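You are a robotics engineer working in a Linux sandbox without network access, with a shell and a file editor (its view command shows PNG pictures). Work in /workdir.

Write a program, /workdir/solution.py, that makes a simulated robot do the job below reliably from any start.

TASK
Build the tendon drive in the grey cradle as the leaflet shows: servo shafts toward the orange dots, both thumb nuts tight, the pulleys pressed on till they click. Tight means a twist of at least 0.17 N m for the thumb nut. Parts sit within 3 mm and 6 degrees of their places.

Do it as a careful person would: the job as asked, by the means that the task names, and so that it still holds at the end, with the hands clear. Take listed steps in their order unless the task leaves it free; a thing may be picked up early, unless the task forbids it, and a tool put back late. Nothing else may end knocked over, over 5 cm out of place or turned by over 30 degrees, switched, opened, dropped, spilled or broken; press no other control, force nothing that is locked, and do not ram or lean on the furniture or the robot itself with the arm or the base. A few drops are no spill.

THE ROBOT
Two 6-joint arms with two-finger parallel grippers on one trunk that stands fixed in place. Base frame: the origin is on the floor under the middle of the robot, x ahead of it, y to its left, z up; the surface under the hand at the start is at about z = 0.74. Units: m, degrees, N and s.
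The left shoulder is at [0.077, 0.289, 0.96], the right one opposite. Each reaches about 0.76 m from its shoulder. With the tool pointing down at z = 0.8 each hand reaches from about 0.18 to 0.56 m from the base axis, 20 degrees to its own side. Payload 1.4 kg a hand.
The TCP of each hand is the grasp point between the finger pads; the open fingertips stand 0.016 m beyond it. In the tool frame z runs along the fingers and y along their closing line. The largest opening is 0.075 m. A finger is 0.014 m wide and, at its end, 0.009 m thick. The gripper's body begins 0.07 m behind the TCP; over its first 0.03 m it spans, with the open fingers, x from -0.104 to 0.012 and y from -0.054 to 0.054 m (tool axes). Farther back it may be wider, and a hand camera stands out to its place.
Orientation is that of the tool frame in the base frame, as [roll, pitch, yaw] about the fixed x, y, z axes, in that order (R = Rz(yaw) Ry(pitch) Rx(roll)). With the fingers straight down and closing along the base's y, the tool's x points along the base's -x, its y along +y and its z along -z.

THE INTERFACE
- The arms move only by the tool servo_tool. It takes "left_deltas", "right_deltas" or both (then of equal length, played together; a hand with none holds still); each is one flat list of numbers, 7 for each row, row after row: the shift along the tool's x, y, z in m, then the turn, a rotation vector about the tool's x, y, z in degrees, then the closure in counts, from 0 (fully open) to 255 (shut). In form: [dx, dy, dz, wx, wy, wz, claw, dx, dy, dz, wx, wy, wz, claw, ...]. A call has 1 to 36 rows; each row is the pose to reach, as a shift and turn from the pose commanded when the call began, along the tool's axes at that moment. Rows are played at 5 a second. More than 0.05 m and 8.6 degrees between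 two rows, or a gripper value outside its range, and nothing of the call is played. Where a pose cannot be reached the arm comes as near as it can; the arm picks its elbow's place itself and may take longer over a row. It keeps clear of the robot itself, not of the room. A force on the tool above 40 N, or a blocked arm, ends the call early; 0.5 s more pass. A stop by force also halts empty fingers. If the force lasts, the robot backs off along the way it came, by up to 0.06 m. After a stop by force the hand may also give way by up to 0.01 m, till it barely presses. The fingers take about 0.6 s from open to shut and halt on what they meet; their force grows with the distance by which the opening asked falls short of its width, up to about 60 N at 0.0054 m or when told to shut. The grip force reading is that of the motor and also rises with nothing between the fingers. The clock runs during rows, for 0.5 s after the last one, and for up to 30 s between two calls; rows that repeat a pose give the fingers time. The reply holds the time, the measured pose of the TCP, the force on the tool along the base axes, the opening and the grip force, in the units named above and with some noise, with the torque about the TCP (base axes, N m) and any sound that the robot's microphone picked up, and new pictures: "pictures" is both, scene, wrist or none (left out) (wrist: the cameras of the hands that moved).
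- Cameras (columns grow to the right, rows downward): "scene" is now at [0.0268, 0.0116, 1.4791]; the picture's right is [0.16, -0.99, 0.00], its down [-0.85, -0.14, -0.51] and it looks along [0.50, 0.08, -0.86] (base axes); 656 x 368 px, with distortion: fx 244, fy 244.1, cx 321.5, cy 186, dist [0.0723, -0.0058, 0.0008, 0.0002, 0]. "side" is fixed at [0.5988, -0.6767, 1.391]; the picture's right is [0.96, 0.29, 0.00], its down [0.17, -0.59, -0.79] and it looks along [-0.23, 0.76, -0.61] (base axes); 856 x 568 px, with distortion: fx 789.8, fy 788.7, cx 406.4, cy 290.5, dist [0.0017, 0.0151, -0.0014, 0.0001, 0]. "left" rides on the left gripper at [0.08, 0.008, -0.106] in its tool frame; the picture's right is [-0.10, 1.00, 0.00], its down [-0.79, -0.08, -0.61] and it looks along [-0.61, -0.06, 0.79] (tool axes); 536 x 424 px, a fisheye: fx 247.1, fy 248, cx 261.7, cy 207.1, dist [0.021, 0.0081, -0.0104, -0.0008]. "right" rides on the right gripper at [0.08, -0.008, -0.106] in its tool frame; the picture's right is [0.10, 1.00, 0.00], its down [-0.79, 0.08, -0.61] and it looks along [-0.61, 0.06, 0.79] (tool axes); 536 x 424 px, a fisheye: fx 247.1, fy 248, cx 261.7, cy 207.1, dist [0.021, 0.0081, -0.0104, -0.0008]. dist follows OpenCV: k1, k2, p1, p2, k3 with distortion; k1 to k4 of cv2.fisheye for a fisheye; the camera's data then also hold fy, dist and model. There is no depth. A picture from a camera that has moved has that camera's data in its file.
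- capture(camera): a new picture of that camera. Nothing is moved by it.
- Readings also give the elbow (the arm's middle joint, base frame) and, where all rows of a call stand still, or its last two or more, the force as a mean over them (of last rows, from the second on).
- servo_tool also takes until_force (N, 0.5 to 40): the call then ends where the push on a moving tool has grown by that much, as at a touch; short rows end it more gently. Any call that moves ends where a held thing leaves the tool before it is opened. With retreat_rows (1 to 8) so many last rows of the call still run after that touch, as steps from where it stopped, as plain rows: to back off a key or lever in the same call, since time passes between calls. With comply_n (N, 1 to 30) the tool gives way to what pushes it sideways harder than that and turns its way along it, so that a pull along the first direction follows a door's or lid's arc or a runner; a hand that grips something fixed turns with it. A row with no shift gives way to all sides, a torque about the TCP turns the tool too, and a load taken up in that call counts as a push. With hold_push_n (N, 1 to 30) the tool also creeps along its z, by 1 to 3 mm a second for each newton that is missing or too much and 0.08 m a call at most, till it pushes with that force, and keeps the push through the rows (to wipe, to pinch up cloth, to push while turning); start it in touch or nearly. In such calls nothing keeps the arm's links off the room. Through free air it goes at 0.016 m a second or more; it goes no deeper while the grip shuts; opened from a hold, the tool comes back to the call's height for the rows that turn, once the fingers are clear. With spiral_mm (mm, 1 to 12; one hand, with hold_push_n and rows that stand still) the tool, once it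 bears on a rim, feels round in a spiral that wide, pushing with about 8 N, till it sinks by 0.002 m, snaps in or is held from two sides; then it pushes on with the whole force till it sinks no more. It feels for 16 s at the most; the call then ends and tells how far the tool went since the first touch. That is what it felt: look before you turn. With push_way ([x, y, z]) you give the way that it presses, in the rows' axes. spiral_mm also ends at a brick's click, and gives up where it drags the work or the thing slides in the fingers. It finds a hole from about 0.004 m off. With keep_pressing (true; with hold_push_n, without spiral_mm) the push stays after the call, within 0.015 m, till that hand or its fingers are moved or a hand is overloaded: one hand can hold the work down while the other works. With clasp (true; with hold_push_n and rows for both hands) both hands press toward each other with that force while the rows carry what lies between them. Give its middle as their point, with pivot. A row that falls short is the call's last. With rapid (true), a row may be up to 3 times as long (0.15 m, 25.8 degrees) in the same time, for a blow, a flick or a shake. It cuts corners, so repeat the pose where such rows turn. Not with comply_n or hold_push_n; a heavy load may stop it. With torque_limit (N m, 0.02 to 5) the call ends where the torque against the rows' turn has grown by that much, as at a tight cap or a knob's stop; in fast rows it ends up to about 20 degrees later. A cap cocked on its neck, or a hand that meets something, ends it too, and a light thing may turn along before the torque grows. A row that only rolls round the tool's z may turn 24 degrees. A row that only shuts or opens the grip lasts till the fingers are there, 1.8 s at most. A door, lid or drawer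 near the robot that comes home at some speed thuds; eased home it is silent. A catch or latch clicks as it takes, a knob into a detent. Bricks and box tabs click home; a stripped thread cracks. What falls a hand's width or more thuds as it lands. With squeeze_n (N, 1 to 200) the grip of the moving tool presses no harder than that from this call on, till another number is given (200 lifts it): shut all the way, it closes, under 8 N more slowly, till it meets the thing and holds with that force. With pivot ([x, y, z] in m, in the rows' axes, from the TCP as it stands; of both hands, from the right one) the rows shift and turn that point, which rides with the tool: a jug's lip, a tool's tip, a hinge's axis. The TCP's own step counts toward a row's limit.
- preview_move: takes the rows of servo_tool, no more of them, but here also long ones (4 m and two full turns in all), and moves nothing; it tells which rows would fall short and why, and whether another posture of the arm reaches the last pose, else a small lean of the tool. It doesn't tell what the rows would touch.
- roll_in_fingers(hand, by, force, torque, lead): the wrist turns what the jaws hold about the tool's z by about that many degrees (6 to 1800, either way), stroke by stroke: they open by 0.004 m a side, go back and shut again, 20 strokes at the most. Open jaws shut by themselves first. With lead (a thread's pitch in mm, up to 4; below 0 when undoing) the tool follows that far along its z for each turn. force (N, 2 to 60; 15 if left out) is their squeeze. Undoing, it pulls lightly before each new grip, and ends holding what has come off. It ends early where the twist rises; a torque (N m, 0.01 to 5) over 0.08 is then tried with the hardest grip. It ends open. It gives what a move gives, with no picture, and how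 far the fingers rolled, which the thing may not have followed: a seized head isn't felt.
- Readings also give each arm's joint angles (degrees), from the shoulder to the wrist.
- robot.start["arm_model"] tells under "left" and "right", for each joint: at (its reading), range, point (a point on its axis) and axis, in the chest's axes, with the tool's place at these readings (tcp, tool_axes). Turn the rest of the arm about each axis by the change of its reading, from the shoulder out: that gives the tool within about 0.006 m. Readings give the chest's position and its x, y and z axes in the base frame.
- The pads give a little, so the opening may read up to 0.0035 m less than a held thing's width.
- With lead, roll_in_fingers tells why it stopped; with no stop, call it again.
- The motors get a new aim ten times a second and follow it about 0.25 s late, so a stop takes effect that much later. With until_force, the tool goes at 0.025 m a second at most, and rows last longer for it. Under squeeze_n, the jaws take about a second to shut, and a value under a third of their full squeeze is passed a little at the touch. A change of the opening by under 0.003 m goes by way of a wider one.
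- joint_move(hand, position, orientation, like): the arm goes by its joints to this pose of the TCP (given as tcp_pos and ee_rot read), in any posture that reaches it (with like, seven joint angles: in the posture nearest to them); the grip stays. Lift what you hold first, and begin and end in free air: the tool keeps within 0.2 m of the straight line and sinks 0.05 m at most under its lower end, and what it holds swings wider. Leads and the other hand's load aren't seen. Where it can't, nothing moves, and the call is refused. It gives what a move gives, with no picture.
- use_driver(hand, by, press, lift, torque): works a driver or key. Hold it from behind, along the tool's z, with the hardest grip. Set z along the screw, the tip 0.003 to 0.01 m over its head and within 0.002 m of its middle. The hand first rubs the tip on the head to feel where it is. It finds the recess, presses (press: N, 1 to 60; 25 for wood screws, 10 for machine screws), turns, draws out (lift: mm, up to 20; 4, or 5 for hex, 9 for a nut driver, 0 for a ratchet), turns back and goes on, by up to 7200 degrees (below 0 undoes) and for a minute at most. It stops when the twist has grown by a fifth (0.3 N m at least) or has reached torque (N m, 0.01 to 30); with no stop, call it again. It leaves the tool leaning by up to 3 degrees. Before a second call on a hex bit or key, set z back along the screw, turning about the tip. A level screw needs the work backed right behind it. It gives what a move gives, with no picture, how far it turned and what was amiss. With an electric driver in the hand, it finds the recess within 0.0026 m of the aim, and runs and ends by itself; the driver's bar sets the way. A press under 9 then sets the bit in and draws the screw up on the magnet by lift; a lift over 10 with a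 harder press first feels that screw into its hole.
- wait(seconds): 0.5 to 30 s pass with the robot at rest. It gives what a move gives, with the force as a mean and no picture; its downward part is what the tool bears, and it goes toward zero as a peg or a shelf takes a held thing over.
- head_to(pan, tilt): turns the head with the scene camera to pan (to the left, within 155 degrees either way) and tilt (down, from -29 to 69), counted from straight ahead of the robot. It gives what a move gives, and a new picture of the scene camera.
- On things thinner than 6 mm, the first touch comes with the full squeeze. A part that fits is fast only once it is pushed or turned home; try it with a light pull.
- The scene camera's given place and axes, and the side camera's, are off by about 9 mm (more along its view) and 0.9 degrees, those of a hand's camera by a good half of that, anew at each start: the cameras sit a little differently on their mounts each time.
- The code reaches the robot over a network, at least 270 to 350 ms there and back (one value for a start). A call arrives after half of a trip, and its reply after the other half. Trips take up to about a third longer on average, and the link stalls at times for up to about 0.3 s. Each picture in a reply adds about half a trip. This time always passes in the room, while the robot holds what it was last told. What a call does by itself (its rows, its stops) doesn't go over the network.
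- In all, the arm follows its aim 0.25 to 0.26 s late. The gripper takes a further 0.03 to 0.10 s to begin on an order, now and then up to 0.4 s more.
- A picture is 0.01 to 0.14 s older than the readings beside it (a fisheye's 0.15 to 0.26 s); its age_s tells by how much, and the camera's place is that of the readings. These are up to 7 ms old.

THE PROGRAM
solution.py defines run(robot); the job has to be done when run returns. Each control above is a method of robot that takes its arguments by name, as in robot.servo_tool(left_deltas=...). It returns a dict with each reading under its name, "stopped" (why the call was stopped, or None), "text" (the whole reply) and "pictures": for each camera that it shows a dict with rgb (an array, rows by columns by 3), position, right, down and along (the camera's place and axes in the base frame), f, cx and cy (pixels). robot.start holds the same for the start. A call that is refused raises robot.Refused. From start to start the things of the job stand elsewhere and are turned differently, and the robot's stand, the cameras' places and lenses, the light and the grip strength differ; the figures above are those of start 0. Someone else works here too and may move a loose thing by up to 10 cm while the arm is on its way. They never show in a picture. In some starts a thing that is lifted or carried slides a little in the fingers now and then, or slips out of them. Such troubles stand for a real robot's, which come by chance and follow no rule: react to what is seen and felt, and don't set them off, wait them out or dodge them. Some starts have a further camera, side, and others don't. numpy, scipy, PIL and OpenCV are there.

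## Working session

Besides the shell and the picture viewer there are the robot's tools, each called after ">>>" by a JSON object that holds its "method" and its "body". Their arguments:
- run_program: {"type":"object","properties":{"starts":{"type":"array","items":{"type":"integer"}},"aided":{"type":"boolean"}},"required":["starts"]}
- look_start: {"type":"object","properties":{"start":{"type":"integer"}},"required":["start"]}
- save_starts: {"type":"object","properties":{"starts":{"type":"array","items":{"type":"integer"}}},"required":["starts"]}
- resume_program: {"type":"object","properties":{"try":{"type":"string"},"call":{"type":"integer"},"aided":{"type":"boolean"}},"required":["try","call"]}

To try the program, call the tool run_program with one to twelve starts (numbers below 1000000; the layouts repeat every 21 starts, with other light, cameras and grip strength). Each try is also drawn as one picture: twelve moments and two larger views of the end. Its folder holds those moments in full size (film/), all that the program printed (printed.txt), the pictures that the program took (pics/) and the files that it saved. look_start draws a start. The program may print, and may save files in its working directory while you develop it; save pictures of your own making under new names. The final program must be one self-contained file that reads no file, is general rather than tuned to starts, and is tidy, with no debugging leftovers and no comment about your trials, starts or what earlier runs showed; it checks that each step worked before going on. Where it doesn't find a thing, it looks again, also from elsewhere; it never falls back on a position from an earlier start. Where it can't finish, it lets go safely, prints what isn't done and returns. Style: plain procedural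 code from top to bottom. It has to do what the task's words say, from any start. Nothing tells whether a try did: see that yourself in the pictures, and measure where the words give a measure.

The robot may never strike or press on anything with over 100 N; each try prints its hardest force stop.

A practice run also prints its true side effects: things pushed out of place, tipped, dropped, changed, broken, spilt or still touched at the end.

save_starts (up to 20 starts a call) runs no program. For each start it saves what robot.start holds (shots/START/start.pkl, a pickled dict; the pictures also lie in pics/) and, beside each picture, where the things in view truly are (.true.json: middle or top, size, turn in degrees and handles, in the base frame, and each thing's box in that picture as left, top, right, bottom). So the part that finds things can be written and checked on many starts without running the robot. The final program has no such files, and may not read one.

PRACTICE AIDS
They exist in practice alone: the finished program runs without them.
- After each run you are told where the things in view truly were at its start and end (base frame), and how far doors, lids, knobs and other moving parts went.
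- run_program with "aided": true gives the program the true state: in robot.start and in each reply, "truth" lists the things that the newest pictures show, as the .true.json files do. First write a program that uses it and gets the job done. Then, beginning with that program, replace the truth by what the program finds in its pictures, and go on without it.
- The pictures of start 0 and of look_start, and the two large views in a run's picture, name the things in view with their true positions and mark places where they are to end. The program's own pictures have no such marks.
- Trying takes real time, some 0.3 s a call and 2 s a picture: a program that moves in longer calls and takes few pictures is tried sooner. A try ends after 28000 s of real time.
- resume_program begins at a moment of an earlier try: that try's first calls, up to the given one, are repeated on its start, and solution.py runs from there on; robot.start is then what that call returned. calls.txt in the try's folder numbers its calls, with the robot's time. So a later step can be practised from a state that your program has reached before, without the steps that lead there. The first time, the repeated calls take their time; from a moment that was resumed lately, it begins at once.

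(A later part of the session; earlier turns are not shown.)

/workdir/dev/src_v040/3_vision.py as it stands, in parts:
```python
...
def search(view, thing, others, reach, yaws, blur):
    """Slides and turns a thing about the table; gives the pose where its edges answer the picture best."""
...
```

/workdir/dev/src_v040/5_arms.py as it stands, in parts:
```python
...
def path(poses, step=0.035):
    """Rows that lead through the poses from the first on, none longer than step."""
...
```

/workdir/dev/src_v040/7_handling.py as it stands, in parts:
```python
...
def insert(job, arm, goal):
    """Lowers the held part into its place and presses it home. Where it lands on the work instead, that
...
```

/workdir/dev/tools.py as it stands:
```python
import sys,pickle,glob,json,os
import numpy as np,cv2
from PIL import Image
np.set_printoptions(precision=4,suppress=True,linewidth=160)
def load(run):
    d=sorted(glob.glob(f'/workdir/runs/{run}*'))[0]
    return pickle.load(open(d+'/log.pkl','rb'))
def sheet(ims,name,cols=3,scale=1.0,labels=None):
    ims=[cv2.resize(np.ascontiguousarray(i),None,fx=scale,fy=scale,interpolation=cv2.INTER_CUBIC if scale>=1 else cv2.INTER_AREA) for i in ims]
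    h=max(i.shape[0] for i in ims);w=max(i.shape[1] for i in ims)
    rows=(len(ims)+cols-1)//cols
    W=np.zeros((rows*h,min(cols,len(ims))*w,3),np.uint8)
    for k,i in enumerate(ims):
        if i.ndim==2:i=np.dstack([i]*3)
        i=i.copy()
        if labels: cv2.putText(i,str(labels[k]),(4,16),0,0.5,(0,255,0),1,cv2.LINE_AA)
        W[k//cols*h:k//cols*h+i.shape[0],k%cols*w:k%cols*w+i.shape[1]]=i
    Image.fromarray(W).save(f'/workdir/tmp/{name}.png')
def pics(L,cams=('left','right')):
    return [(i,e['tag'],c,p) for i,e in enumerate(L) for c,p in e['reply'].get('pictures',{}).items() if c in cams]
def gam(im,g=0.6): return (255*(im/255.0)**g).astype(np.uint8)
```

>>> {"method": "run_program", "body": {"starts": [220,221,222,223,224,225,226,227,228,229,230,231]}}

```text
start 220: the program ran to its end; ended at 1160 s after 559 calls; force stops 0; side effects: none; picture: runs/041_start220/film.png
truly, at the start (base frame, m): servo middle [0.46, 0.329, 0.765], turned -139.0 degrees; servo middle [0.357, 0.152, 0.765], turned -27.0 degrees; servo middle [0.309, 0.193, 0.765], turned 177.0 degrees; clamp plate middle [0.548, 0.145, 0.756], turned -105.0 degrees; thumb nut middle [0.502, -0.007, 0.746], turned 112.0 degrees; thumb nut middle [0.385, -0.078, 0.746], turned -138.0 degrees; tendon pulley middle [0.406, -0.135, 0.747], turned 80.0 degrees; tendon pulley middle [0.374, 0.245, 0.747], turned -167.0 degrees; tendon pulley middle [0.342, 0.032, 0.747], turned 4.0 degrees; plate rest middle [0.548, 0.145, 0.747], turned -105.0 degrees; folded orange t-shirt middle [0.466, -0.387, 0.792], turned -90.0 degrees; folded orange t-shirt middle [0.466, -0.392, 0.771], turned -89.0 degrees
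truly, at the end (base frame, m): servo middle [0.436, 0.188, 0.771], turned -90.0 degrees; servo middle [0.436, 0.112, 0.771], turned -90.0 degrees; servo middle [0.436, 0.15, 0.771], turned 90.0 degrees; clamp plate middle [0.437, 0.151, 0.785], turned -90.0 degrees; thumb nut middle [0.436, 0.235, 0.794], turned -134.0 degrees; thumb nut middle [0.436, 0.065, 0.794], turned 89.0 degrees; tendon pulley middle [0.446, 0.188, 0.796], turned -172.0 degrees; tendon pulley middle [0.446, 0.112, 0.796], turned 140.0 degrees; tendon pulley middle [0.426, 0.15, 0.796], turned -178.0 degrees; folded orange t-shirt middle [0.466, -0.387, 0.792], turned -90.0 degrees; folded orange t-shirt middle [0.466, -0.392, 0.771], turned -89.0 degrees; folded orange t-shirt middle [0.466, -0.387, 0.75], turned -91.0 degrees
The tendon drive is built.

start 221: the program ran to its end; ended at 1053 s after 447 calls; force stops 0; side effects: wh nut0 on the floor; picture: runs/041_start221/film.png
truly, at the start (base frame, m): servo middle [0.763, 0.372, 0.765], turned -54.0 degrees; servo middle [0.458, 0.41, 0.765], turned 86.0 degrees; servo middle [0.665, 0.336, 0.765], turned -126.0 degrees; clamp plate middle [0.625, 0.127, 0.756], turned -83.0 degrees; thumb nut middle [0.406, 0.247, 0.746], turned -172.0 degrees; thumb nut middle [0.553, 0.113, 0.746], turned 86.0 degrees; tendon pulley middle [0.379, 0.115, 0.747], turned 112.0 degrees; tendon pulley middle [0.521, 0.302, 0.747], turned 124.0 degrees; tendon pulley middle [0.488, -0.048, 0.747], turned -75.0 degrees; folded orange t-shirt middle [0.516, -0.387, 0.792], turned -90.0 degrees; folded orange t-shirt middle [0.516, -0.392, 0.771], turned -89.0 degrees; folded orange t-shirt middle [0.516, -0.387, 0.75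], turned -91.0 degrees
truly, at the end (base frame, m): servo middle [0.486, 0.112, 0.771], turned -90.0 degrees; servo middle [0.486, 0.15, 0.771], turned 90.0 degrees; servo middle [0.486, 0.188, 0.771], turned -90.0 degrees; clamp plate middle [0.486, 0.151, 0.785], turned -90.0 degrees; thumb nut middle [1.031, -1.071, 0.012], turned 99.0 degrees; thumb nut middle [0.486, 0.235, 0.794], turned 44.0 degrees; tendon pulley middle [0.379, 0.115, 0.747], turned 112.0 degrees; tendon pulley middle [0.521, 0.302, 0.747], turned 124.0 degrees; tendon pulley middle [0.488, -0.048, 0.747], turned -75.0 degrees; folded orange t-shirt middle [0.516, -0.387, 0.792], turned -90.0 degrees
the left arm did not get there: stopped in row 15 (left hand): the held thing left the tool; the commanded pose is now the measured one
the nut is not where it was
the nut is not where it was
the nut is not where it was
the nut is not where it was
the nut is not where it was
the nut is not where it was
the nut is not where it was
Not done: 1 x nut, 3 x pulley

start 222: the program ran to its end; ended at 1761 s after 401 calls; force stops 0; side effects: wh servo2 on the floor; picture: runs/041_start222/film.png
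truly, at the start (base frame, m): servo middle [0.396, -0.06, 0.765], turned 28.0 degrees; servo middle [0.386, 0.046, 0.765], turned 149.0 degrees; servo middle [0.572, 0.03, 0.765], turned 7.0 degrees; clamp plate middle [0.666, 0.019, 0.756], turned -67.0 degrees; thumb nut middle [0.61, 0.241, 0.746], turned -17.0 degrees; thumb nut middle [0.527, -0.147, 0.746], turned 113.0 degrees; tendon pulley middle [0.454, 0.195, 0.747], turned -125.0 degrees; tendon pulley middle [0.465, -0.178, 0.747], turned -177.0 degrees; tendon pulley middle [0.365, -0.173, 0.747], turned 81.0 degrees; plate rest middle [0.666, 0.019, 0.747], turned -67.0 degrees
truly, at the end (base frame, m): servo middle [0.486, -0.038, 0.771], turned -90.0 degrees; servo middle [0.486, 0.0, 0.771], turned 90.0 degrees; servo middle [0.241, -0.218, 0.01], turned -95.0 degrees; clamp plate middle [0.666, 0.019, 0.756], turned -67.0 degrees; thumb nut middle [0.61, 0.241, 0.746], turned -17.0 degrees; thumb nut middle [0.527, -0.147, 0.746], turned 113.0 degrees; tendon pulley middle [0.454, 0.195, 0.747], turned -125.0 degrees; tendon pulley middle [0.465, -0.178, 0.747], turned -177.0 degrees; tendon pulley middle [0.365, -0.173, 0.747], turned 81.0 degrees
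the left arm did not get there: stopped in row 5 (left hand): the held thing left the tool; the commanded pose is now the measured one
the servo is not where it was
no servo was found
no servo was found
no servo was found
no servo was found
the servo is not where it was
Not done: 1 x servo, 1 x plate, 2 x nut, 3 x pulley

start 223: the program ran to its end; ended at 1267 s after 594 calls; force stops 0; side effects: none; picture: runs/041_start223/film.png
truly, at the start (base frame, m): servo middle [0.572, 0.128, 0.765], turned 153.0 degrees; servo middle [0.492, 0.204, 0.765], turned -37.0 degrees; servo middle [0.29, 0.012, 0.765], turned 103.0 degrees; clamp plate middle [0.501, 0.052, 0.756], turned -88.0 degrees; thumb nut middle [0.286, -0.176, 0.746], turned -29.0 degrees; thumb nut middle [0.335, -0.148, 0.746], turned -166.0 degrees; tendon pulley middle [0.415, -0.208, 0.747], turned -69.0 degrees; tendon pulley middle [0.325, 0.179, 0.747], turned 150.0 degrees; tendon pulley middle [0.369, -0.099, 0.747], turned -3.0 degrees; plate rest middle [0.501, 0.052, 0.747], turned -88.0 degrees; folded orange t-shirt middle [0.416, -0.487, 0.792], turned -90.0 degrees; folded orange t-shirt middle [0.416, -0.492, 0.771], turned -89.0 degrees; folded orange t-shirt middle [0.416, -0.487, 0.75], turned -91.0 degrees
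truly, at the end (base frame, m): servo middle [0.386, 0.05, 0.771], turned 89.0 degrees; servo middle [0.386, 0.088, 0.771], turned -90.0 degrees; servo middle [0.386, 0.012, 0.771], turned -90.0 degrees; clamp plate middle [0.386, 0.05, 0.785], turned -90.0 degrees; thumb nut middle [0.386, 0.135, 0.794], turned 96.0 degrees; thumb nut middle [0.386, -0.035, 0.794], turned 171.0 degrees; tendon pulley middle [0.396, 0.012, 0.796], turned 101.0 degrees; tendon pulley middle [0.396, 0.088, 0.796], turned -41.0 degrees; tendon pulley middle [0.376, 0.05, 0.796], turned 8.0 degrees; folded orange t-shirt middle [0.416, -0.487, 0.792], turned -90.0 degrees; folded orange t-shirt middle [0.416, -0.492, 0.771], turned -89.0 degrees
The tendon drive is built.

start 224: the program ran to its end; ended at 1458 s after 685 calls; force stops 0; side effects: none; picture: runs/041_start224/film.png
truly, at the start (base frame, m): servo middle [0.469, 0.186, 0.765], turned 13.0 degrees; servo middle [0.429, -0.13, 0.765], turned 132.0 degrees; servo middle [0.399, 0.243, 0.765], turned 77.0 degrees; clamp plate middle [0.615, -0.006, 0.756], turned -84.0 degrees; thumb nut middle [0.401, 0.029, 0.746], turned -107.0 degrees; thumb nut middle [0.62, -0.199, 0.746], turned 174.0 degrees; tendon pulley middle [0.492, -0.156, 0.747], turned -119.0 degrees; tendon pulley middle [0.552, -0.176, 0.747], turned 173.0 degrees; tendon pulley middle [0.44, -0.269, 0.747], turned 27.0 degrees; folded orange t-shirt middle [0.516, -0.537, 0.792], turned -90.0 degrees; folded orange t-shirt middle [0.517, -0.542, 0.771], turned -89.0 degrees; folded orange t-shirt middle [0.516, -0.536, 0.75], turned -91.0 degrees; plate rest middle [0.615, -0.006, 0.747], turned -84.0 degrees
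truly, at the end (base frame, m): servo middle [0.486, -0.038, 0.771], turned -90.0 degrees; servo middle [0.486, 0.001, 0.771], turned 90.0 degrees; servo middle [0.486, 0.038, 0.771], turned -90.0 degrees; clamp plate middle [0.486, 0.0, 0.785], turned -90.0 degrees; thumb nut middle [0.486, -0.085, 0.794], turned 96.0 degrees; thumb nut middle [0.486, 0.085, 0.794], turned -134.0 degrees; tendon pulley middle [0.476, 0.001, 0.796], turned -123.0 degrees; tendon pulley middle [0.496, 0.038, 0.796], turned -130.0 degrees; tendon pulley middle [0.496, -0.038, 0.796], turned 83.0 degrees
The tendon drive is built.

start 225: the program ran to its end; ended at 1136 s after 541 calls; force stops 0; side effects: none; picture: runs/041_start225/film.png
truly, at the start (base frame, m): servo middle [0.333, 0.161, 0.765], turned -169.0 degrees; servo middle [0.508, 0.256, 0.765], turned 58.0 degrees; servo middle [0.35, 0.312, 0.765], turned -156.0 degrees; clamp plate middle [0.575, 0.0, 0.756], turned -89.0 degrees; thumb nut middle [0.52, 0.153, 0.746], turned -7.0 degrees; thumb nut middle [0.441, 0.197, 0.746], turned 149.0 degrees; tendon pulley middle [0.364, -0.111, 0.747], turned -64.0 degrees; tendon pulley middle [0.402, -0.252, 0.747], turned -78.0 degrees; tendon pulley middle [0.48, -0.119, 0.747], turned -133.0 degrees; plate rest middle [0.575, 0.0, 0.747], turned -89.0 degrees
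truly, at the end (base frame, m): servo middle [0.436, 0.088, 0.771], turned -90.0 degrees; servo middle [0.436, 0.05, 0.771], turned 90.0 degrees; servo middle [0.436, 0.012, 0.771], turned -90.0 degrees; clamp plate middle [0.436, 0.05, 0.785], turned -90.0 degrees; thumb nut middle [0.436, -0.035, 0.794], turned 59.0 degrees; thumb nut middle [0.436, 0.135, 0.794], turned 23.0 degrees; tendon pulley middle [0.426, 0.05, 0.796], turned 135.0 degrees; tendon pulley middle [0.446, 0.012, 0.796], turned -79.0 degrees; tendon pulley middle [0.446, 0.088, 0.796], turned -92.0 degrees; folded orange t-shirt middle [0.466, -0.487, 0.792], turned -90.0 degrees
The tendon drive is built.

start 226: the program ran to its end; ended at 1329 s after 603 calls; force stops 0; side effects: none; picture: runs/041_start226/film.png
truly, at the start (base frame, m): servo middle [0.487, 0.162, 0.765], turned 69.0 degrees; servo middle [0.662, 0.173, 0.765], turned -173.0 degrees; servo middle [0.555, 0.226, 0.765], turned -12.0 degrees; clamp plate middle [0.621, -0.09, 0.756], turned -90.0 degrees; thumb nut middle [0.697, -0.007, 0.746], turned 20.0 degrees; thumb nut middle [0.405, -0.101, 0.746], turned 53.0 degrees; tendon pulley middle [0.516, -0.313, 0.747], turned -51.0 degrees; tendon pulley middle [0.395, -0.198, 0.747], turned 40.0 degrees; tendon pulley middle [0.387, 0.002, 0.747], turned 173.0 degrees; plate rest middle [0.621, -0.09, 0.747], turned -90.0 degrees
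truly, at the end (base frame, m): servo middle [0.486, 0.0, 0.771], turned 90.0 degrees; servo middle [0.486, -0.038, 0.771], turned -90.0 degrees; servo middle [0.486, 0.038, 0.771], turned -90.0 degrees; clamp plate middle [0.487, 0.001, 0.785], turned -90.0 degrees; thumb nut middle [0.486, 0.085, 0.794], turned 141.0 degrees; thumb nut middle [0.486, -0.085, 0.794], turned 17.0 degrees; tendon pulley middle [0.496, 0.038, 0.796], turned 58.0 degrees; tendon pulley middle [0.496, -0.038, 0.796], turned 90.0 degrees; tendon pulley middle [0.476, 0.0, 0.796], turned -168.0 degrees
the nut is not where it was
The tendon drive is built.

start 227: the program ran to its end; ended at 1212 s after 564 calls; force stops 0; side effects: none; picture: runs/041_start227/film.png
truly, at the start (base frame, m): servo middle [0.526, 0.297, 0.765], turned 122.0 degrees; servo middle [0.37, 0.26, 0.765], turned 122.0 degrees; servo middle [0.647, 0.246, 0.765], turned -43.0 degrees; clamp plate middle [0.62, 0.046, 0.756], turned -114.0 degrees; thumb nut middle [0.363, -0.106, 0.746], turned -63.0 degrees; thumb nut middle [0.513, -0.01, 0.746], turned 174.0 degrees; tendon pulley middle [0.351, -0.055, 0.747], turned 80.0 degrees; tendon pulley middle [0.528, -0.094, 0.747], turned 78.0 degrees; tendon pulley middle [0.558, -0.147, 0.747], turned 27.0 degrees; plate rest middle [0.62, 0.046, 0.747], turned -114.0 degrees
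truly, at the end (base frame, m): servo middle [0.436, 0.139, 0.771], turned -90.0 degrees; servo middle [0.436, 0.101, 0.771], turned 90.0 degrees; servo middle [0.436, 0.062, 0.771], turned -90.0 degrees; clamp plate middle [0.436, 0.1, 0.785], turned -91.0 degrees; thumb nut middle [0.436, 0.015, 0.794], turned -152.0 degrees; thumb nut middle [0.436, 0.185, 0.794], turned -112.0 degrees; tendon pulley middle [0.426, 0.101, 0.796], turned 101.0 degrees; tendon pulley middle [0.446, 0.139, 0.796], turned 121.0 degrees; tendon pulley middle [0.446, 0.062, 0.796], turned 127.0 degrees; folded orange t-shirt middle [0.466, -0.437, 0.792], turned -90.0 degrees; folded orange t-shirt middle [0.467, -0.442, 0.771], turned -89.0 degrees
The tendon drive is built.

start 228: the program ran to its end; ended at 1257 s after 575 calls; force stops 0; side effects: none; picture: runs/041_start228/film.png
truly, at the start (base frame, m): servo middle [0.324, 0.252, 0.765], turned -5.0 degrees; servo middle [0.4, 0.349, 0.765], turned -145.0 degrees; servo middle [0.583, 0.294, 0.765], turned 161.0 degrees; clamp plate middle [0.51, 0.067, 0.756], turned -88.0 degrees; thumb nut middle [0.405, -0.07, 0.746], turned -76.0 degrees; thumb nut middle [0.281, 0.13, 0.746], turned -138.0 degrees; tendon pulley middle [0.359, -0.152, 0.747], turned -65.0 degrees; tendon pulley middle [0.661, -0.049, 0.747], turned 136.0 degrees; tendon pulley middle [0.578, -0.045, 0.747], turned -81.0 degrees; plate rest middle [0.51, 0.067, 0.747], turned -88.0 degrees; folded orange t-shirt middle [0.416, -0.437, 0.792], turned -90.0 degrees; folded orange t-shirt middle [0.417, -0.442, 0.771], turned -89.0 degrees; folded orange t-shirt middle [0.416, -0.436, 0.75], turned -91.0 degrees
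truly, at the end (base frame, m): servo middle [0.386, 0.1, 0.771], turned 90.0 degrees; servo middle [0.386, 0.138, 0.771], turned -90.0 degrees; servo middle [0.386, 0.062, 0.771], turned -90.0 degrees; clamp plate middle [0.385, 0.101, 0.785], turned -90.0 degrees; thumb nut middle [0.386, 0.015, 0.794], turned 122.0 degrees; thumb nut middle [0.386, 0.185, 0.794], turned -146.0 degrees; tendon pulley middle [0.396, 0.062, 0.796], turned 145.0 degrees; tendon pulley middle [0.396, 0.138, 0.796], turned 65.0 degrees; tendon pulley middle [0.376, 0.1, 0.796], turned -19.0 degrees; folded orange t-shirt middle [0.416, -0.437, 0.792], turned -90.0 degrees; folded orange t-shirt middle [0.417, -0.442, 0.771], turned -89.0 degrees; folded orange t-shirt middle [0.416, -0.436, 0.75], turned -91.0 degrees
The tendon drive is built.

start 229: the program ran to its end; ended at 1065 s after 523 calls; force stops 0; side effects: none; picture: runs/041_start229/film.png
truly, at the start (base frame, m): servo middle [0.507, 0.191, 0.765], turned 44.0 degrees; servo middle [0.338, 0.239, 0.765], turned -28.0 degrees; servo middle [0.484, 0.259, 0.765], turned -110.0 degrees; clamp plate middle [0.502, -0.072, 0.756], turned -88.0 degrees; thumb nut middle [0.336, -0.089, 0.746], turned 32.0 degrees; thumb nut middle [0.49, 0.111, 0.746], turned -60.0 degrees; tendon pulley middle [0.308, 0.169, 0.747], turned 9.0 degrees; tendon pulley middle [0.403, -0.145, 0.747], turned -13.0 degrees; tendon pulley middle [0.276, 0.044, 0.747], turned 111.0 degrees; plate rest middle [0.502, -0.072, 0.747], turned -88.0 degrees
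truly, at the end (base frame, m): servo middle [0.386, 0.05, 0.771], turned 90.0 degrees; servo middle [0.386, 0.088, 0.771], turned -90.0 degrees; servo middle [0.386, 0.013, 0.771], turned -90.0 degrees; clamp plate middle [0.387, 0.051, 0.785], turned -90.0 degrees; thumb nut middle [0.386, 0.135, 0.794], turned -131.0 degrees; thumb nut middle [0.386, -0.035, 0.794], turned -13.0 degrees; tendon pulley middle [0.376, 0.05, 0.796], turned -41.0 degrees; tendon pulley middle [0.396, 0.013, 0.796], turned 158.0 degrees; tendon pulley middle [0.396, 0.088, 0.796], turned 51.0 degrees; folded orange t-shirt middle [0.416, -0.487, 0.792], turned -90.0 degrees; folded orange t-shirt middle [0.417, -0.492, 0.771], turned -89.0 degrees
The tendon drive is built.

start 230: the program ran to its end; ended at 1462 s after 657 calls; force stops 0; side effects: none; picture: runs/041_start230/film.png
truly, at the start (base frame, m): servo middle [0.595, 0.304, 0.765], turned -9.0 degrees; servo middle [0.443, 0.345, 0.765], turned 63.0 degrees; servo middle [0.478, 0.275, 0.765], turned 41.0 degrees; clamp plate middle [0.59, 0.105, 0.756], turned -77.0 degrees; thumb nut middle [0.61, -0.126, 0.746], turned -169.0 degrees; thumb nut middle [0.556, -0.155, 0.746], turned -131.0 degrees; tendon pulley middle [0.342, 0.046, 0.747], turned 35.0 degrees; tendon pulley middle [0.388, -0.051, 0.747], turned 15.0 degrees; tendon pulley middle [0.332, 0.187, 0.747], turned -92.0 degrees; plate rest middle [0.59, 0.105, 0.747], turned -77.0 degrees
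truly, at the end (base frame, m): servo middle [0.436, 0.139, 0.771], turned -90.0 degrees; servo middle [0.436, 0.063, 0.771], turned -90.0 degrees; servo middle [0.436, 0.1, 0.771], turned 90.0 degrees; clamp plate middle [0.436, 0.101, 0.785], turned -90.0 degrees; thumb nut middle [0.436, 0.185, 0.794], turned 48.0 degrees; thumb nut middle [0.436, 0.015, 0.794], turned -35.0 degrees; tendon pulley middle [0.446, 0.139, 0.796], turned 65.0 degrees; tendon pulley middle [0.446, 0.063, 0.796], turned 56.0 degrees; tendon pulley middle [0.426, 0.1, 0.796], turned -141.0 degrees; folded orange t-shirt middle [0.466, -0.437, 0.792], turned -90.0 degrees; folded orange t-shirt middle [0.467, -0.442, 0.771], turned -89.0 degrees
the left arm did not get there: stopped in row 5 (left hand): the held thing left the tool; the commanded pose is now the measured one
The tendon drive is built.

start 231: the program ran to its end; ended at 1357 s after 616 calls; force stops 0; side effects: none; picture: runs/041_start231/film.png
truly, at the start (base frame, m): servo middle [0.375, 0.268, 0.765], turned 27.0 degrees; servo middle [0.517, -0.002, 0.765], turned -150.0 degrees; servo middle [0.344, -0.042, 0.765], turned -167.0 degrees; clamp plate middle [0.61, 0.054, 0.756], turned -95.0 degrees; thumb nut middle [0.417, -0.233, 0.746], turned -107.0 degrees; thumb nut middle [0.383, -0.167, 0.746], turned -78.0 degrees; tendon pulley middle [0.487, -0.118, 0.747], turned 179.0 degrees; tendon pulley middle [0.591, -0.109, 0.747], turned -72.0 degrees; tendon pulley middle [0.664, -0.085, 0.747], turned -58.0 degrees; plate rest middle [0.61, 0.054, 0.747], turned -95.0 degrees
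truly, at the end (base frame, m): servo middle [0.436, -0.038, 0.771], turned -90.0 degrees; servo middle [0.436, 0.038, 0.771], turned -90.0 degrees; servo middle [0.436, 0.0, 0.771], turned 90.0 degrees; clamp plate middle [0.436, 0.001, 0.785], turned -90.0 degrees; thumb nut middle [0.436, 0.085, 0.794], turned 26.0 degrees; thumb nut middle [0.436, -0.085, 0.794], turned -34.0 degrees; tendon pulley middle [0.426, 0.0, 0.796], turned 169.0 degrees; tendon pulley middle [0.446, 0.038, 0.796], turned -32.0 degrees; tendon pulley middle [0.446, -0.038, 0.796], turned 171.0 degrees
The tendon drive is built.
```

```bash
cd /workdir && ls runs/041_start222 runs/041_start222/pics | head -80; grep -n "left the tool" runs/041_start222/calls.txt | cut -c1-250; head -5 runs/041_start222/calls.txt | cut -c1-250; grep -n "left the tool" runs/041_start221/calls.txt | cut -c1-250
```

```text
runs/041_start222:
calls.txt
film
film.png
pics
printed.txt
solution.py

runs/041_start222/pics:
000_left.json
000_left.png
000_right.json
000_right.png
000_scene.json
000_scene.png
000_side.json
000_side.png
006_scene.json
006_scene.png
009_left.json
009_left.png
012_left.json
012_left.png
016_left.json
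016_left.png
022_right.json
022_right.png
025_right.json
025_right.png
029_right.json
029_right.png
033_scene.json
033_scene.png
036_right.json
036_right.png
038_right.json
038_right.png
042_right.json
042_right.png
050_right.json
050_right.png
052_right.json
052_right.png
061_right.json
061_right.png
075_right.json
075_right.png
079_scene.json
079_scene.png
083_right.json
083_right.png
085_right.json
085_right.png
089_right.json
089_right.png
098_right.json
098_right.png
100_right.json
100_right.png
112_right.json
112_right.png
115_scene.json
115_scene.png
118_left.json
118_left.png
120_left.json
120_left.png
124_left.json
124_left.png
133_left.json
133_left.png
145_scene.json
145_scene.png
147_left.json
147_left.png
150_left.json
150_left.png
154_left.json
154_left.png
165_scene.json
1 3.2 s servo_tool
2 4.2 s joint_move
3 7.5 s servo_tool
4 8.5 s joint_move
5 9.9 s head_to
```

View /workdir/runs/041_start222/film.png

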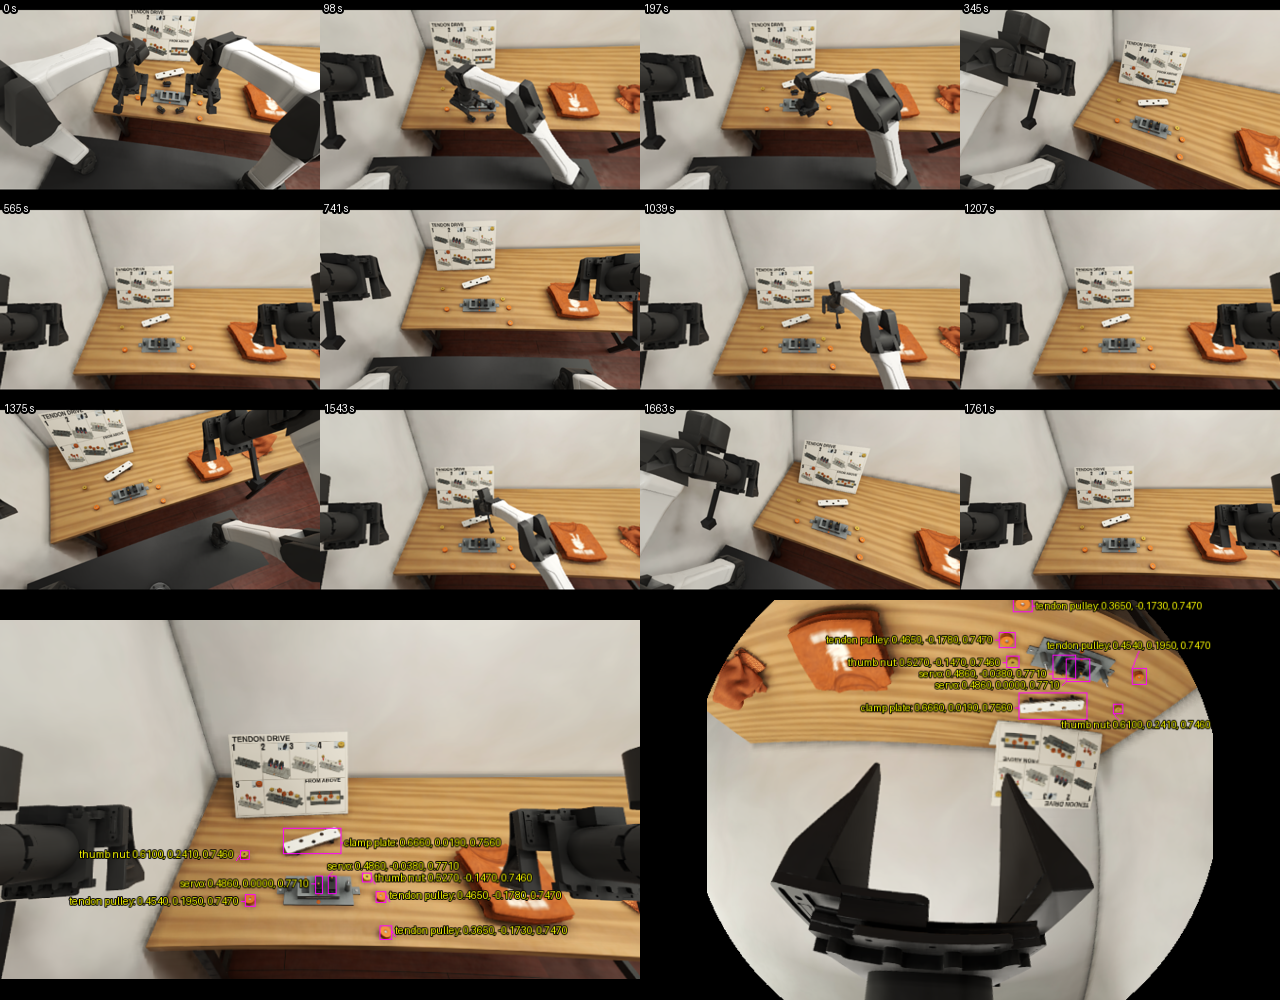

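```bash
cd /workdir && ls runs/041_start222/pics/*.png | sed 's/.*\///' | sed -n 24,50p | tr '\n' ' '; sed -n 112,170p runs/041_start222/calls.txt | tr '\n' ';'; python3 - <<'E'
import sys;sys.path.insert(0,'/workdir/dev')
from tools import *
fs=sorted(glob.glob('/workdir/runs/041_start222/pics/*.png'))
fs=[f for f in fs if 112<int(os.path.basename(f)[:3])<=170]
ims=[np.array(Image.open(f).convert('RGB').resize((536,424)) if 'scene' not in f else Image.open(f).convert('RGB').crop((120,100,388,312)).resize((536,424))) for f in fs]
sheet(ims,'a',4,0.7,[os.path.basename(f) for f in fs])
E
```

```text
098_right.png 100_right.png 112_right.png 115_scene.png 118_left.png 120_left.png 124_left.png 133_left.png 145_scene.png 147_left.png 150_left.png 154_left.png 165_scene.png 166_scene.png 167_scene.png 168_scene.png 170_left.png 172_left.png 176_left.png 179_left.png 181_left.png 183_left.png 186_left.png 191_scene.png 192_scene.png 193_scene.png 194_scene.png 112 278.5 s servo_tool;113 279.9 s servo_tool;114 281.6 s servo_tool;115 286.4 s servo_tool;116 289.9 s servo_tool;117 290.9 s joint_move;118 292.2 s head_to;119 302.3 s servo_tool;120 303.3 s servo_tool;121 313.3 s servo_tool;122 314.4 s servo_tool;123 316.1 s servo_tool;124 317.4 s servo_tool;125 319.0 s servo_tool;126 320.0 s servo_tool;127 322.6 s servo_tool;128 323.8 s servo_tool;129 325.0 s servo_tool;130 326.7 s servo_tool;131 329.1 s servo_tool;132 330.6 s servo_tool;133 332.2 s servo_tool;134 337.1 s servo_tool;135 338.1 s joint_move;136 339.4 s head_to;137 345.0 s head_to;138 353.1 s head_to;139 360.8 s head_to;140 369.8 s servo_tool;141 370.8 s servo_tool;142 374.9 s servo_tool;143 375.9 s servo_tool;144 381.7 s servo_tool;145 383.2 s servo_tool;146 384.2 s servo_tool;147 407.4 s servo_tool;148 408.4 s servo_tool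;149 413.7 s servo_tool;150 414.8 s servo_tool;151 418.8 s servo_tool;152 419.8 s servo_tool;153 439.6 s servo_tool;154 440.6 s servo_tool;155 446.9 s servo_tool;156 448.5 s servo_tool;157 453.4 s servo_tool;158 454.5 s joint_move;159 455.9 s head_to;160 462.1 s head_to;161 468.5 s head_to;162 474.7 s head_to;163 486.2 s servo_tool;164 487.2 s servo_tool;165 491.2 s servo_tool;166 492.3 s servo_tool;167 497.8 s servo_tool;168 499.2 s servo_tool;169 500.3 s servo_tool;170 524.9 s servo_tool;
```

View /workdir/tmp/a.png

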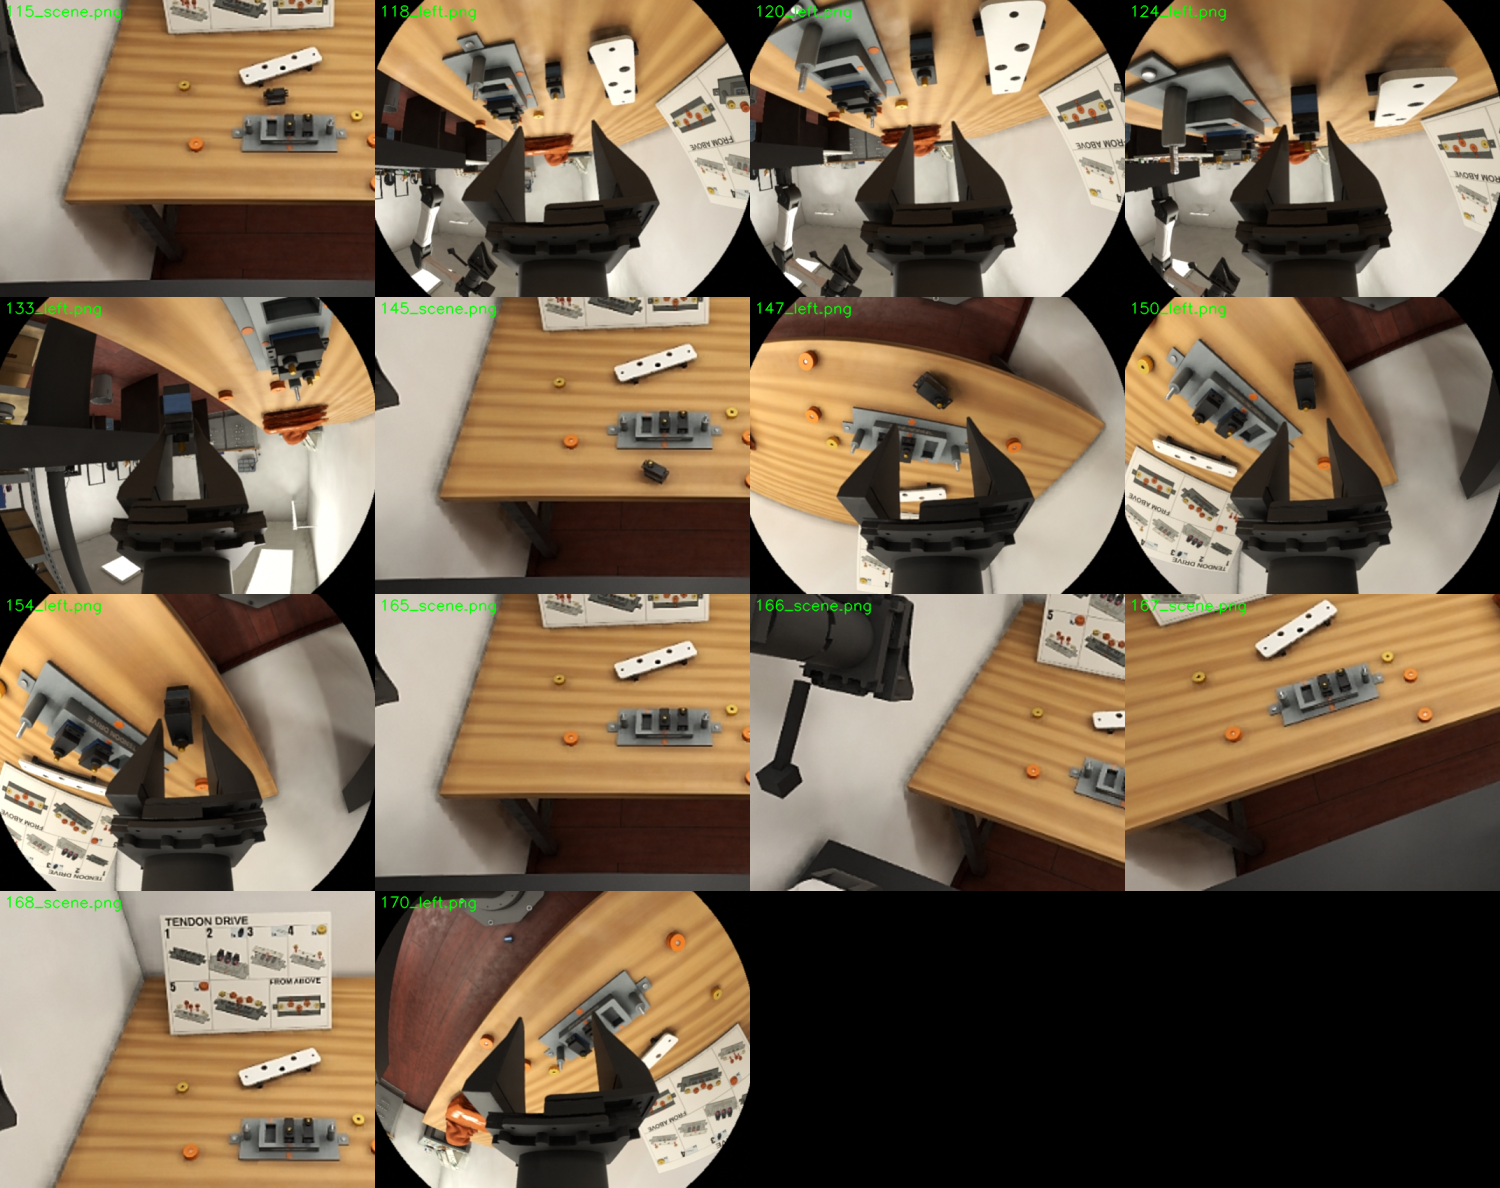

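```bash
cd /workdir && ls runs/041_start221/pics/*.png | sed 's/.*\///;s/.png//' | tail -n +45 | head -50 | tr '\n' ' '; python3 - <<'E'
import glob,re
for f in sorted(glob.glob('runs/0[234][0-9]_*/notes.txt')):
    L=open(f).read().split('\n')
    for i,l in enumerate(L):
        if 'SETBACK' in l and ('left the tool' in l or 'slipped' in l):
            mv=[x for x in L[:i] if 'MOVE' in x]
            if not mv: continue
            m=re.search(r'MOVE (\w+) (\[.*?\]).*-> (\S+) (\[.*?\])',mv[-1])
            nxt=[x for x in L[i:] if 'MOVE' in x]
            n=re.search(r'MOVE (\w+) (\[.*?\])',nxt[0]) if nxt else None
            row=re.search(r'row (\d+)',l)
            held=any('CHECKPOINT held' in x for x in L[max(0,i-4):i])
            lies=[x for x in L[i:i+25] if 'inspect' in x or 'rummage' in x][:1]
            print(f[5:17],l.split()[0],m.group(1),m.group(2),'->',m.group(3),m.group(4),'row',row and row.group(1),'travel' if held else '', '| next',n and n.group(2), re.search(r'\(.*\)',lies[0]).group(0) if lies else '')
E
```

```text
215_left 219_left 226_left 231_left 234_left 245_left 250_scene 252_left 254_left 260_left 272_scene 274_left 276_left 283_left 290_left 292_left 300_left 309_left 417_left 420_scene 422_left 427_scene 429_left 434_scene 436_left 441_scene 443_left 445_left 447_left 450_left 453_left 460_scene 462_left 464_left 466_left 469_left 474_scene 475_scene 476_scene 477_scene 479_left 484_scene 485_scene 487_left Traceback (most recent call last):
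  File "<stdin>", line 14, in <module>
AttributeError: 'NoneType' object has no attribute 'group'
```

```bash
cd /workdir && python3 - <<'E'
import glob,re
for f in sorted(glob.glob('runs/0[234][0-9]_*/notes.txt')):
    L=open(f).read().split('\n')
    for i,l in enumerate(L):
        if 'SETBACK' in l and ('left the tool' in l or 'slipped' in l):
            mv=[x for x in L[:i] if 'MOVE' in x]
            if not mv: continue
            m=re.search(r'MOVE (\w+) (\[.*?\]).*-> (\S+) (\[.*?\])',mv[-1])
            nxt=[x for x in L[i:] if 'MOVE' in x]
            n=re.search(r'MOVE (\w+) (\[.*?\])',nxt[0]) if nxt else None
            row=re.search(r'row (\d+)',l)
            held=any('CHECKPOINT held' in x for x in L[max(0,i-4):i])
            lies=[re.search(r'\(.*\)',x) for x in L[i:i+25] if 'inspect' in x or 'rummage' in x][:1]
            print(f[5:17],l.split()[0],m.group(1),m.group(2),'->',m.group(3),m.group(4),'row',row and row.group(1),'travel' if held else '', '| next',n and n.group(2), lies[0].group(0) if lies and lies[0] else '')
E
python3 - <<'E'
import sys;sys.path.insert(0,'/workdir/dev')
from tools import *
fs=sorted(glob.glob('/workdir/runs/041_start221/pics/*.png'))
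fs=[f for f in fs if 418<int(os.path.basename(f)[:3])<=445][:8]
ims=[np.array(Image.open(f).convert('RGB').resize((536,424)) if 'scene' not in f else Image.open(f).convert('RGB').crop((120,40,388+80,312)).resize((536,424))) for f in fs]
fs2=[f for f in sorted(glob.glob('/workdir/runs/041_start221/pics/*.png')) if 245<int(os.path.basename(f)[:3])<=283][:8]
ims=[np.array(Image.open(f).convert('RGB').resize((536,424)) if 'scene' not in f else Image.open(f).convert('RGB').crop((120,40,388+80,312)).resize((536,424))) for f in fs2]+ims[:4]
sheet(ims,'a',4,0.7,[os.path.basename(f) for f in fs2+fs])
E
```

```text
022_start15/ 391 nut [526. 144.] -> 0 [440. -44.] row 8 travel | next [511. 103.] 
022_start7/n 367 nut [351. 194.] -> 1 [455.  67.] row 5  | next None 
024_start35/ 37 servo [ 432. -163.] -> 1 [501. -37.] row 5  | next [ 442. -159.] (0, 0, 0)
024_start35/ 111 servo [384. -55.] -> 0 [498. -75.] row 5  | next [379. -62.] (0, 0, 0)
024_start35/ 172 servo [494. 156.] -> None [416. 168.] row 8 travel | next [566. 110.] (0, 0, 0)
026_start51/ 208 plate [475. 350.] -> 0 [485.  47.] row 5  | next [465. 335.] (0, 0, 0)
026_start51/ 209 plate [475. 350.] -> 0 [485.  47.] row None  | next [465. 335.] (0, 0, 0)
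026_start51/ 231 plate [477. 345.] -> 0 [485.  47.] row 5  | next [466. 335.] (0, 0, 0)
026_start51/ 232 plate [477. 345.] -> 0 [485.  47.] row None  | next [466. 335.] (0, 0, 0)
026_start56/ 574 nut [ 567. -266.] -> 1 [500.  52.] row 3  | next [ 771. -308.] (0, 90, 0)
028_start66/ 34 servo [390. -42.] -> 1 [488.   3.] row 5  | next [398. -40.] (0, -156, 0)
028_start66/ 266 nut [ 678. -100.] -> None [384. 168.] row 5  | next [672. -96.] (0, 0, 0)
028_start66/ 289 nut [674. -88.] -> None [384. 168.] row 11 travel | next None (0, 90, 0)
030_start85/ 64 servo [612. 220.] -> 2 [493.  84.] row 5  | next [612. 224.] (0, 0, 0)
030_start87/ 193 plate [589. -48.] -> 0 [490.   3.] row 8 travel | next [548. -20.] (0, 0, 0)
030_start87/ 194 plate [589. -48.] -> 0 [490.   3.] row None travel | next [548. -20.] (0, 0, 0)
031_start109 37 servo [374.  63.] -> 1 [479.  57.] row 5  | next [509. 301.] (0, 0, 0)
031_start109 229 plate [664.  95.] -> None [416. 296.] row 5  | next [658.  91.] (0, 0, 0)
031_start109 230 plate [664.  95.] -> None [416. 296.] row None  | next [658.  91.] (0, 0, 0)
031_start115 67 servo [465. 319.] -> 2 [437. 177.] row 5  | next [409. 332.] (90, 0, 0)
031_start115 118 servo [356. 143.] -> 2 [437. 177.] row 1 travel | next [350. 120.] (0, 0, 0)
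031_start120 295 nut [446. 190.] -> 0 [437. -43.] row 5  | next [433. 185.] (0, 0, 0)
031_start87/ 180 plate [589. -48.] -> 0 [490.   2.] row 8 travel | next [544. -11.] (0, 0, 0)
031_start87/ 181 plate [589. -48.] -> 0 [490.   2.] row None travel | next [544. -11.] (0, 0, 0)
032_start133 40 servo [348. -18.] -> 1 [451. -17.] row 5  | next [316.  -2.] (90, 0, 0)
032_start133 309 nut [ 552. -137.] -> 0 [ 447. -102.] row 1 travel | next None 
032_start136 163 plate [520.  13.] -> 0 [438. 138.] row 5  | next [518.  16.] (0, 0, 0)
032_start136 164 plate [520.  13.] -> 0 [438. 138.] row None  | next [518.  16.] (0, 0, 0)
032_start136 241 plate [381. 424.] -> 0 [438. 138.] row 8 travel | next [411. 372.] (0, 0, 0)
032_start136 242 plate [381. 424.] -> 0 [438. 138.] row None travel | next [411. 372.] (0, 0, 0)
032_start136 262 plate [420. 376.] -> 0 [438. 138.] row 5  | next None 
032_start136 263 plate [420. 376.] -> 0 [438. 138.] row None  | next None 
032_start141 159 nut [445. 189.] -> 1 [439. 128.] row 5  | next [432. 195.] (0, 0, 0)
032_start141 457 nut [540.  32.] -> 1 [439. 128.] row 5  | next [529.  28.] (0, 0, 0)
032_start145 327 plate [304. 159.] -> 0 [382.  46.] row 5  | next [324. 165.] (0, 0, 0)
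032_start145 328 plate [304. 159.] -> 0 [382.  46.] row None  | next [324. 165.] (0, 0, 0)Traceback (most recent call last):
  File "<stdin>", line 14, in <module>
AttributeError: 'NoneType' object has no attribute 'group'
```

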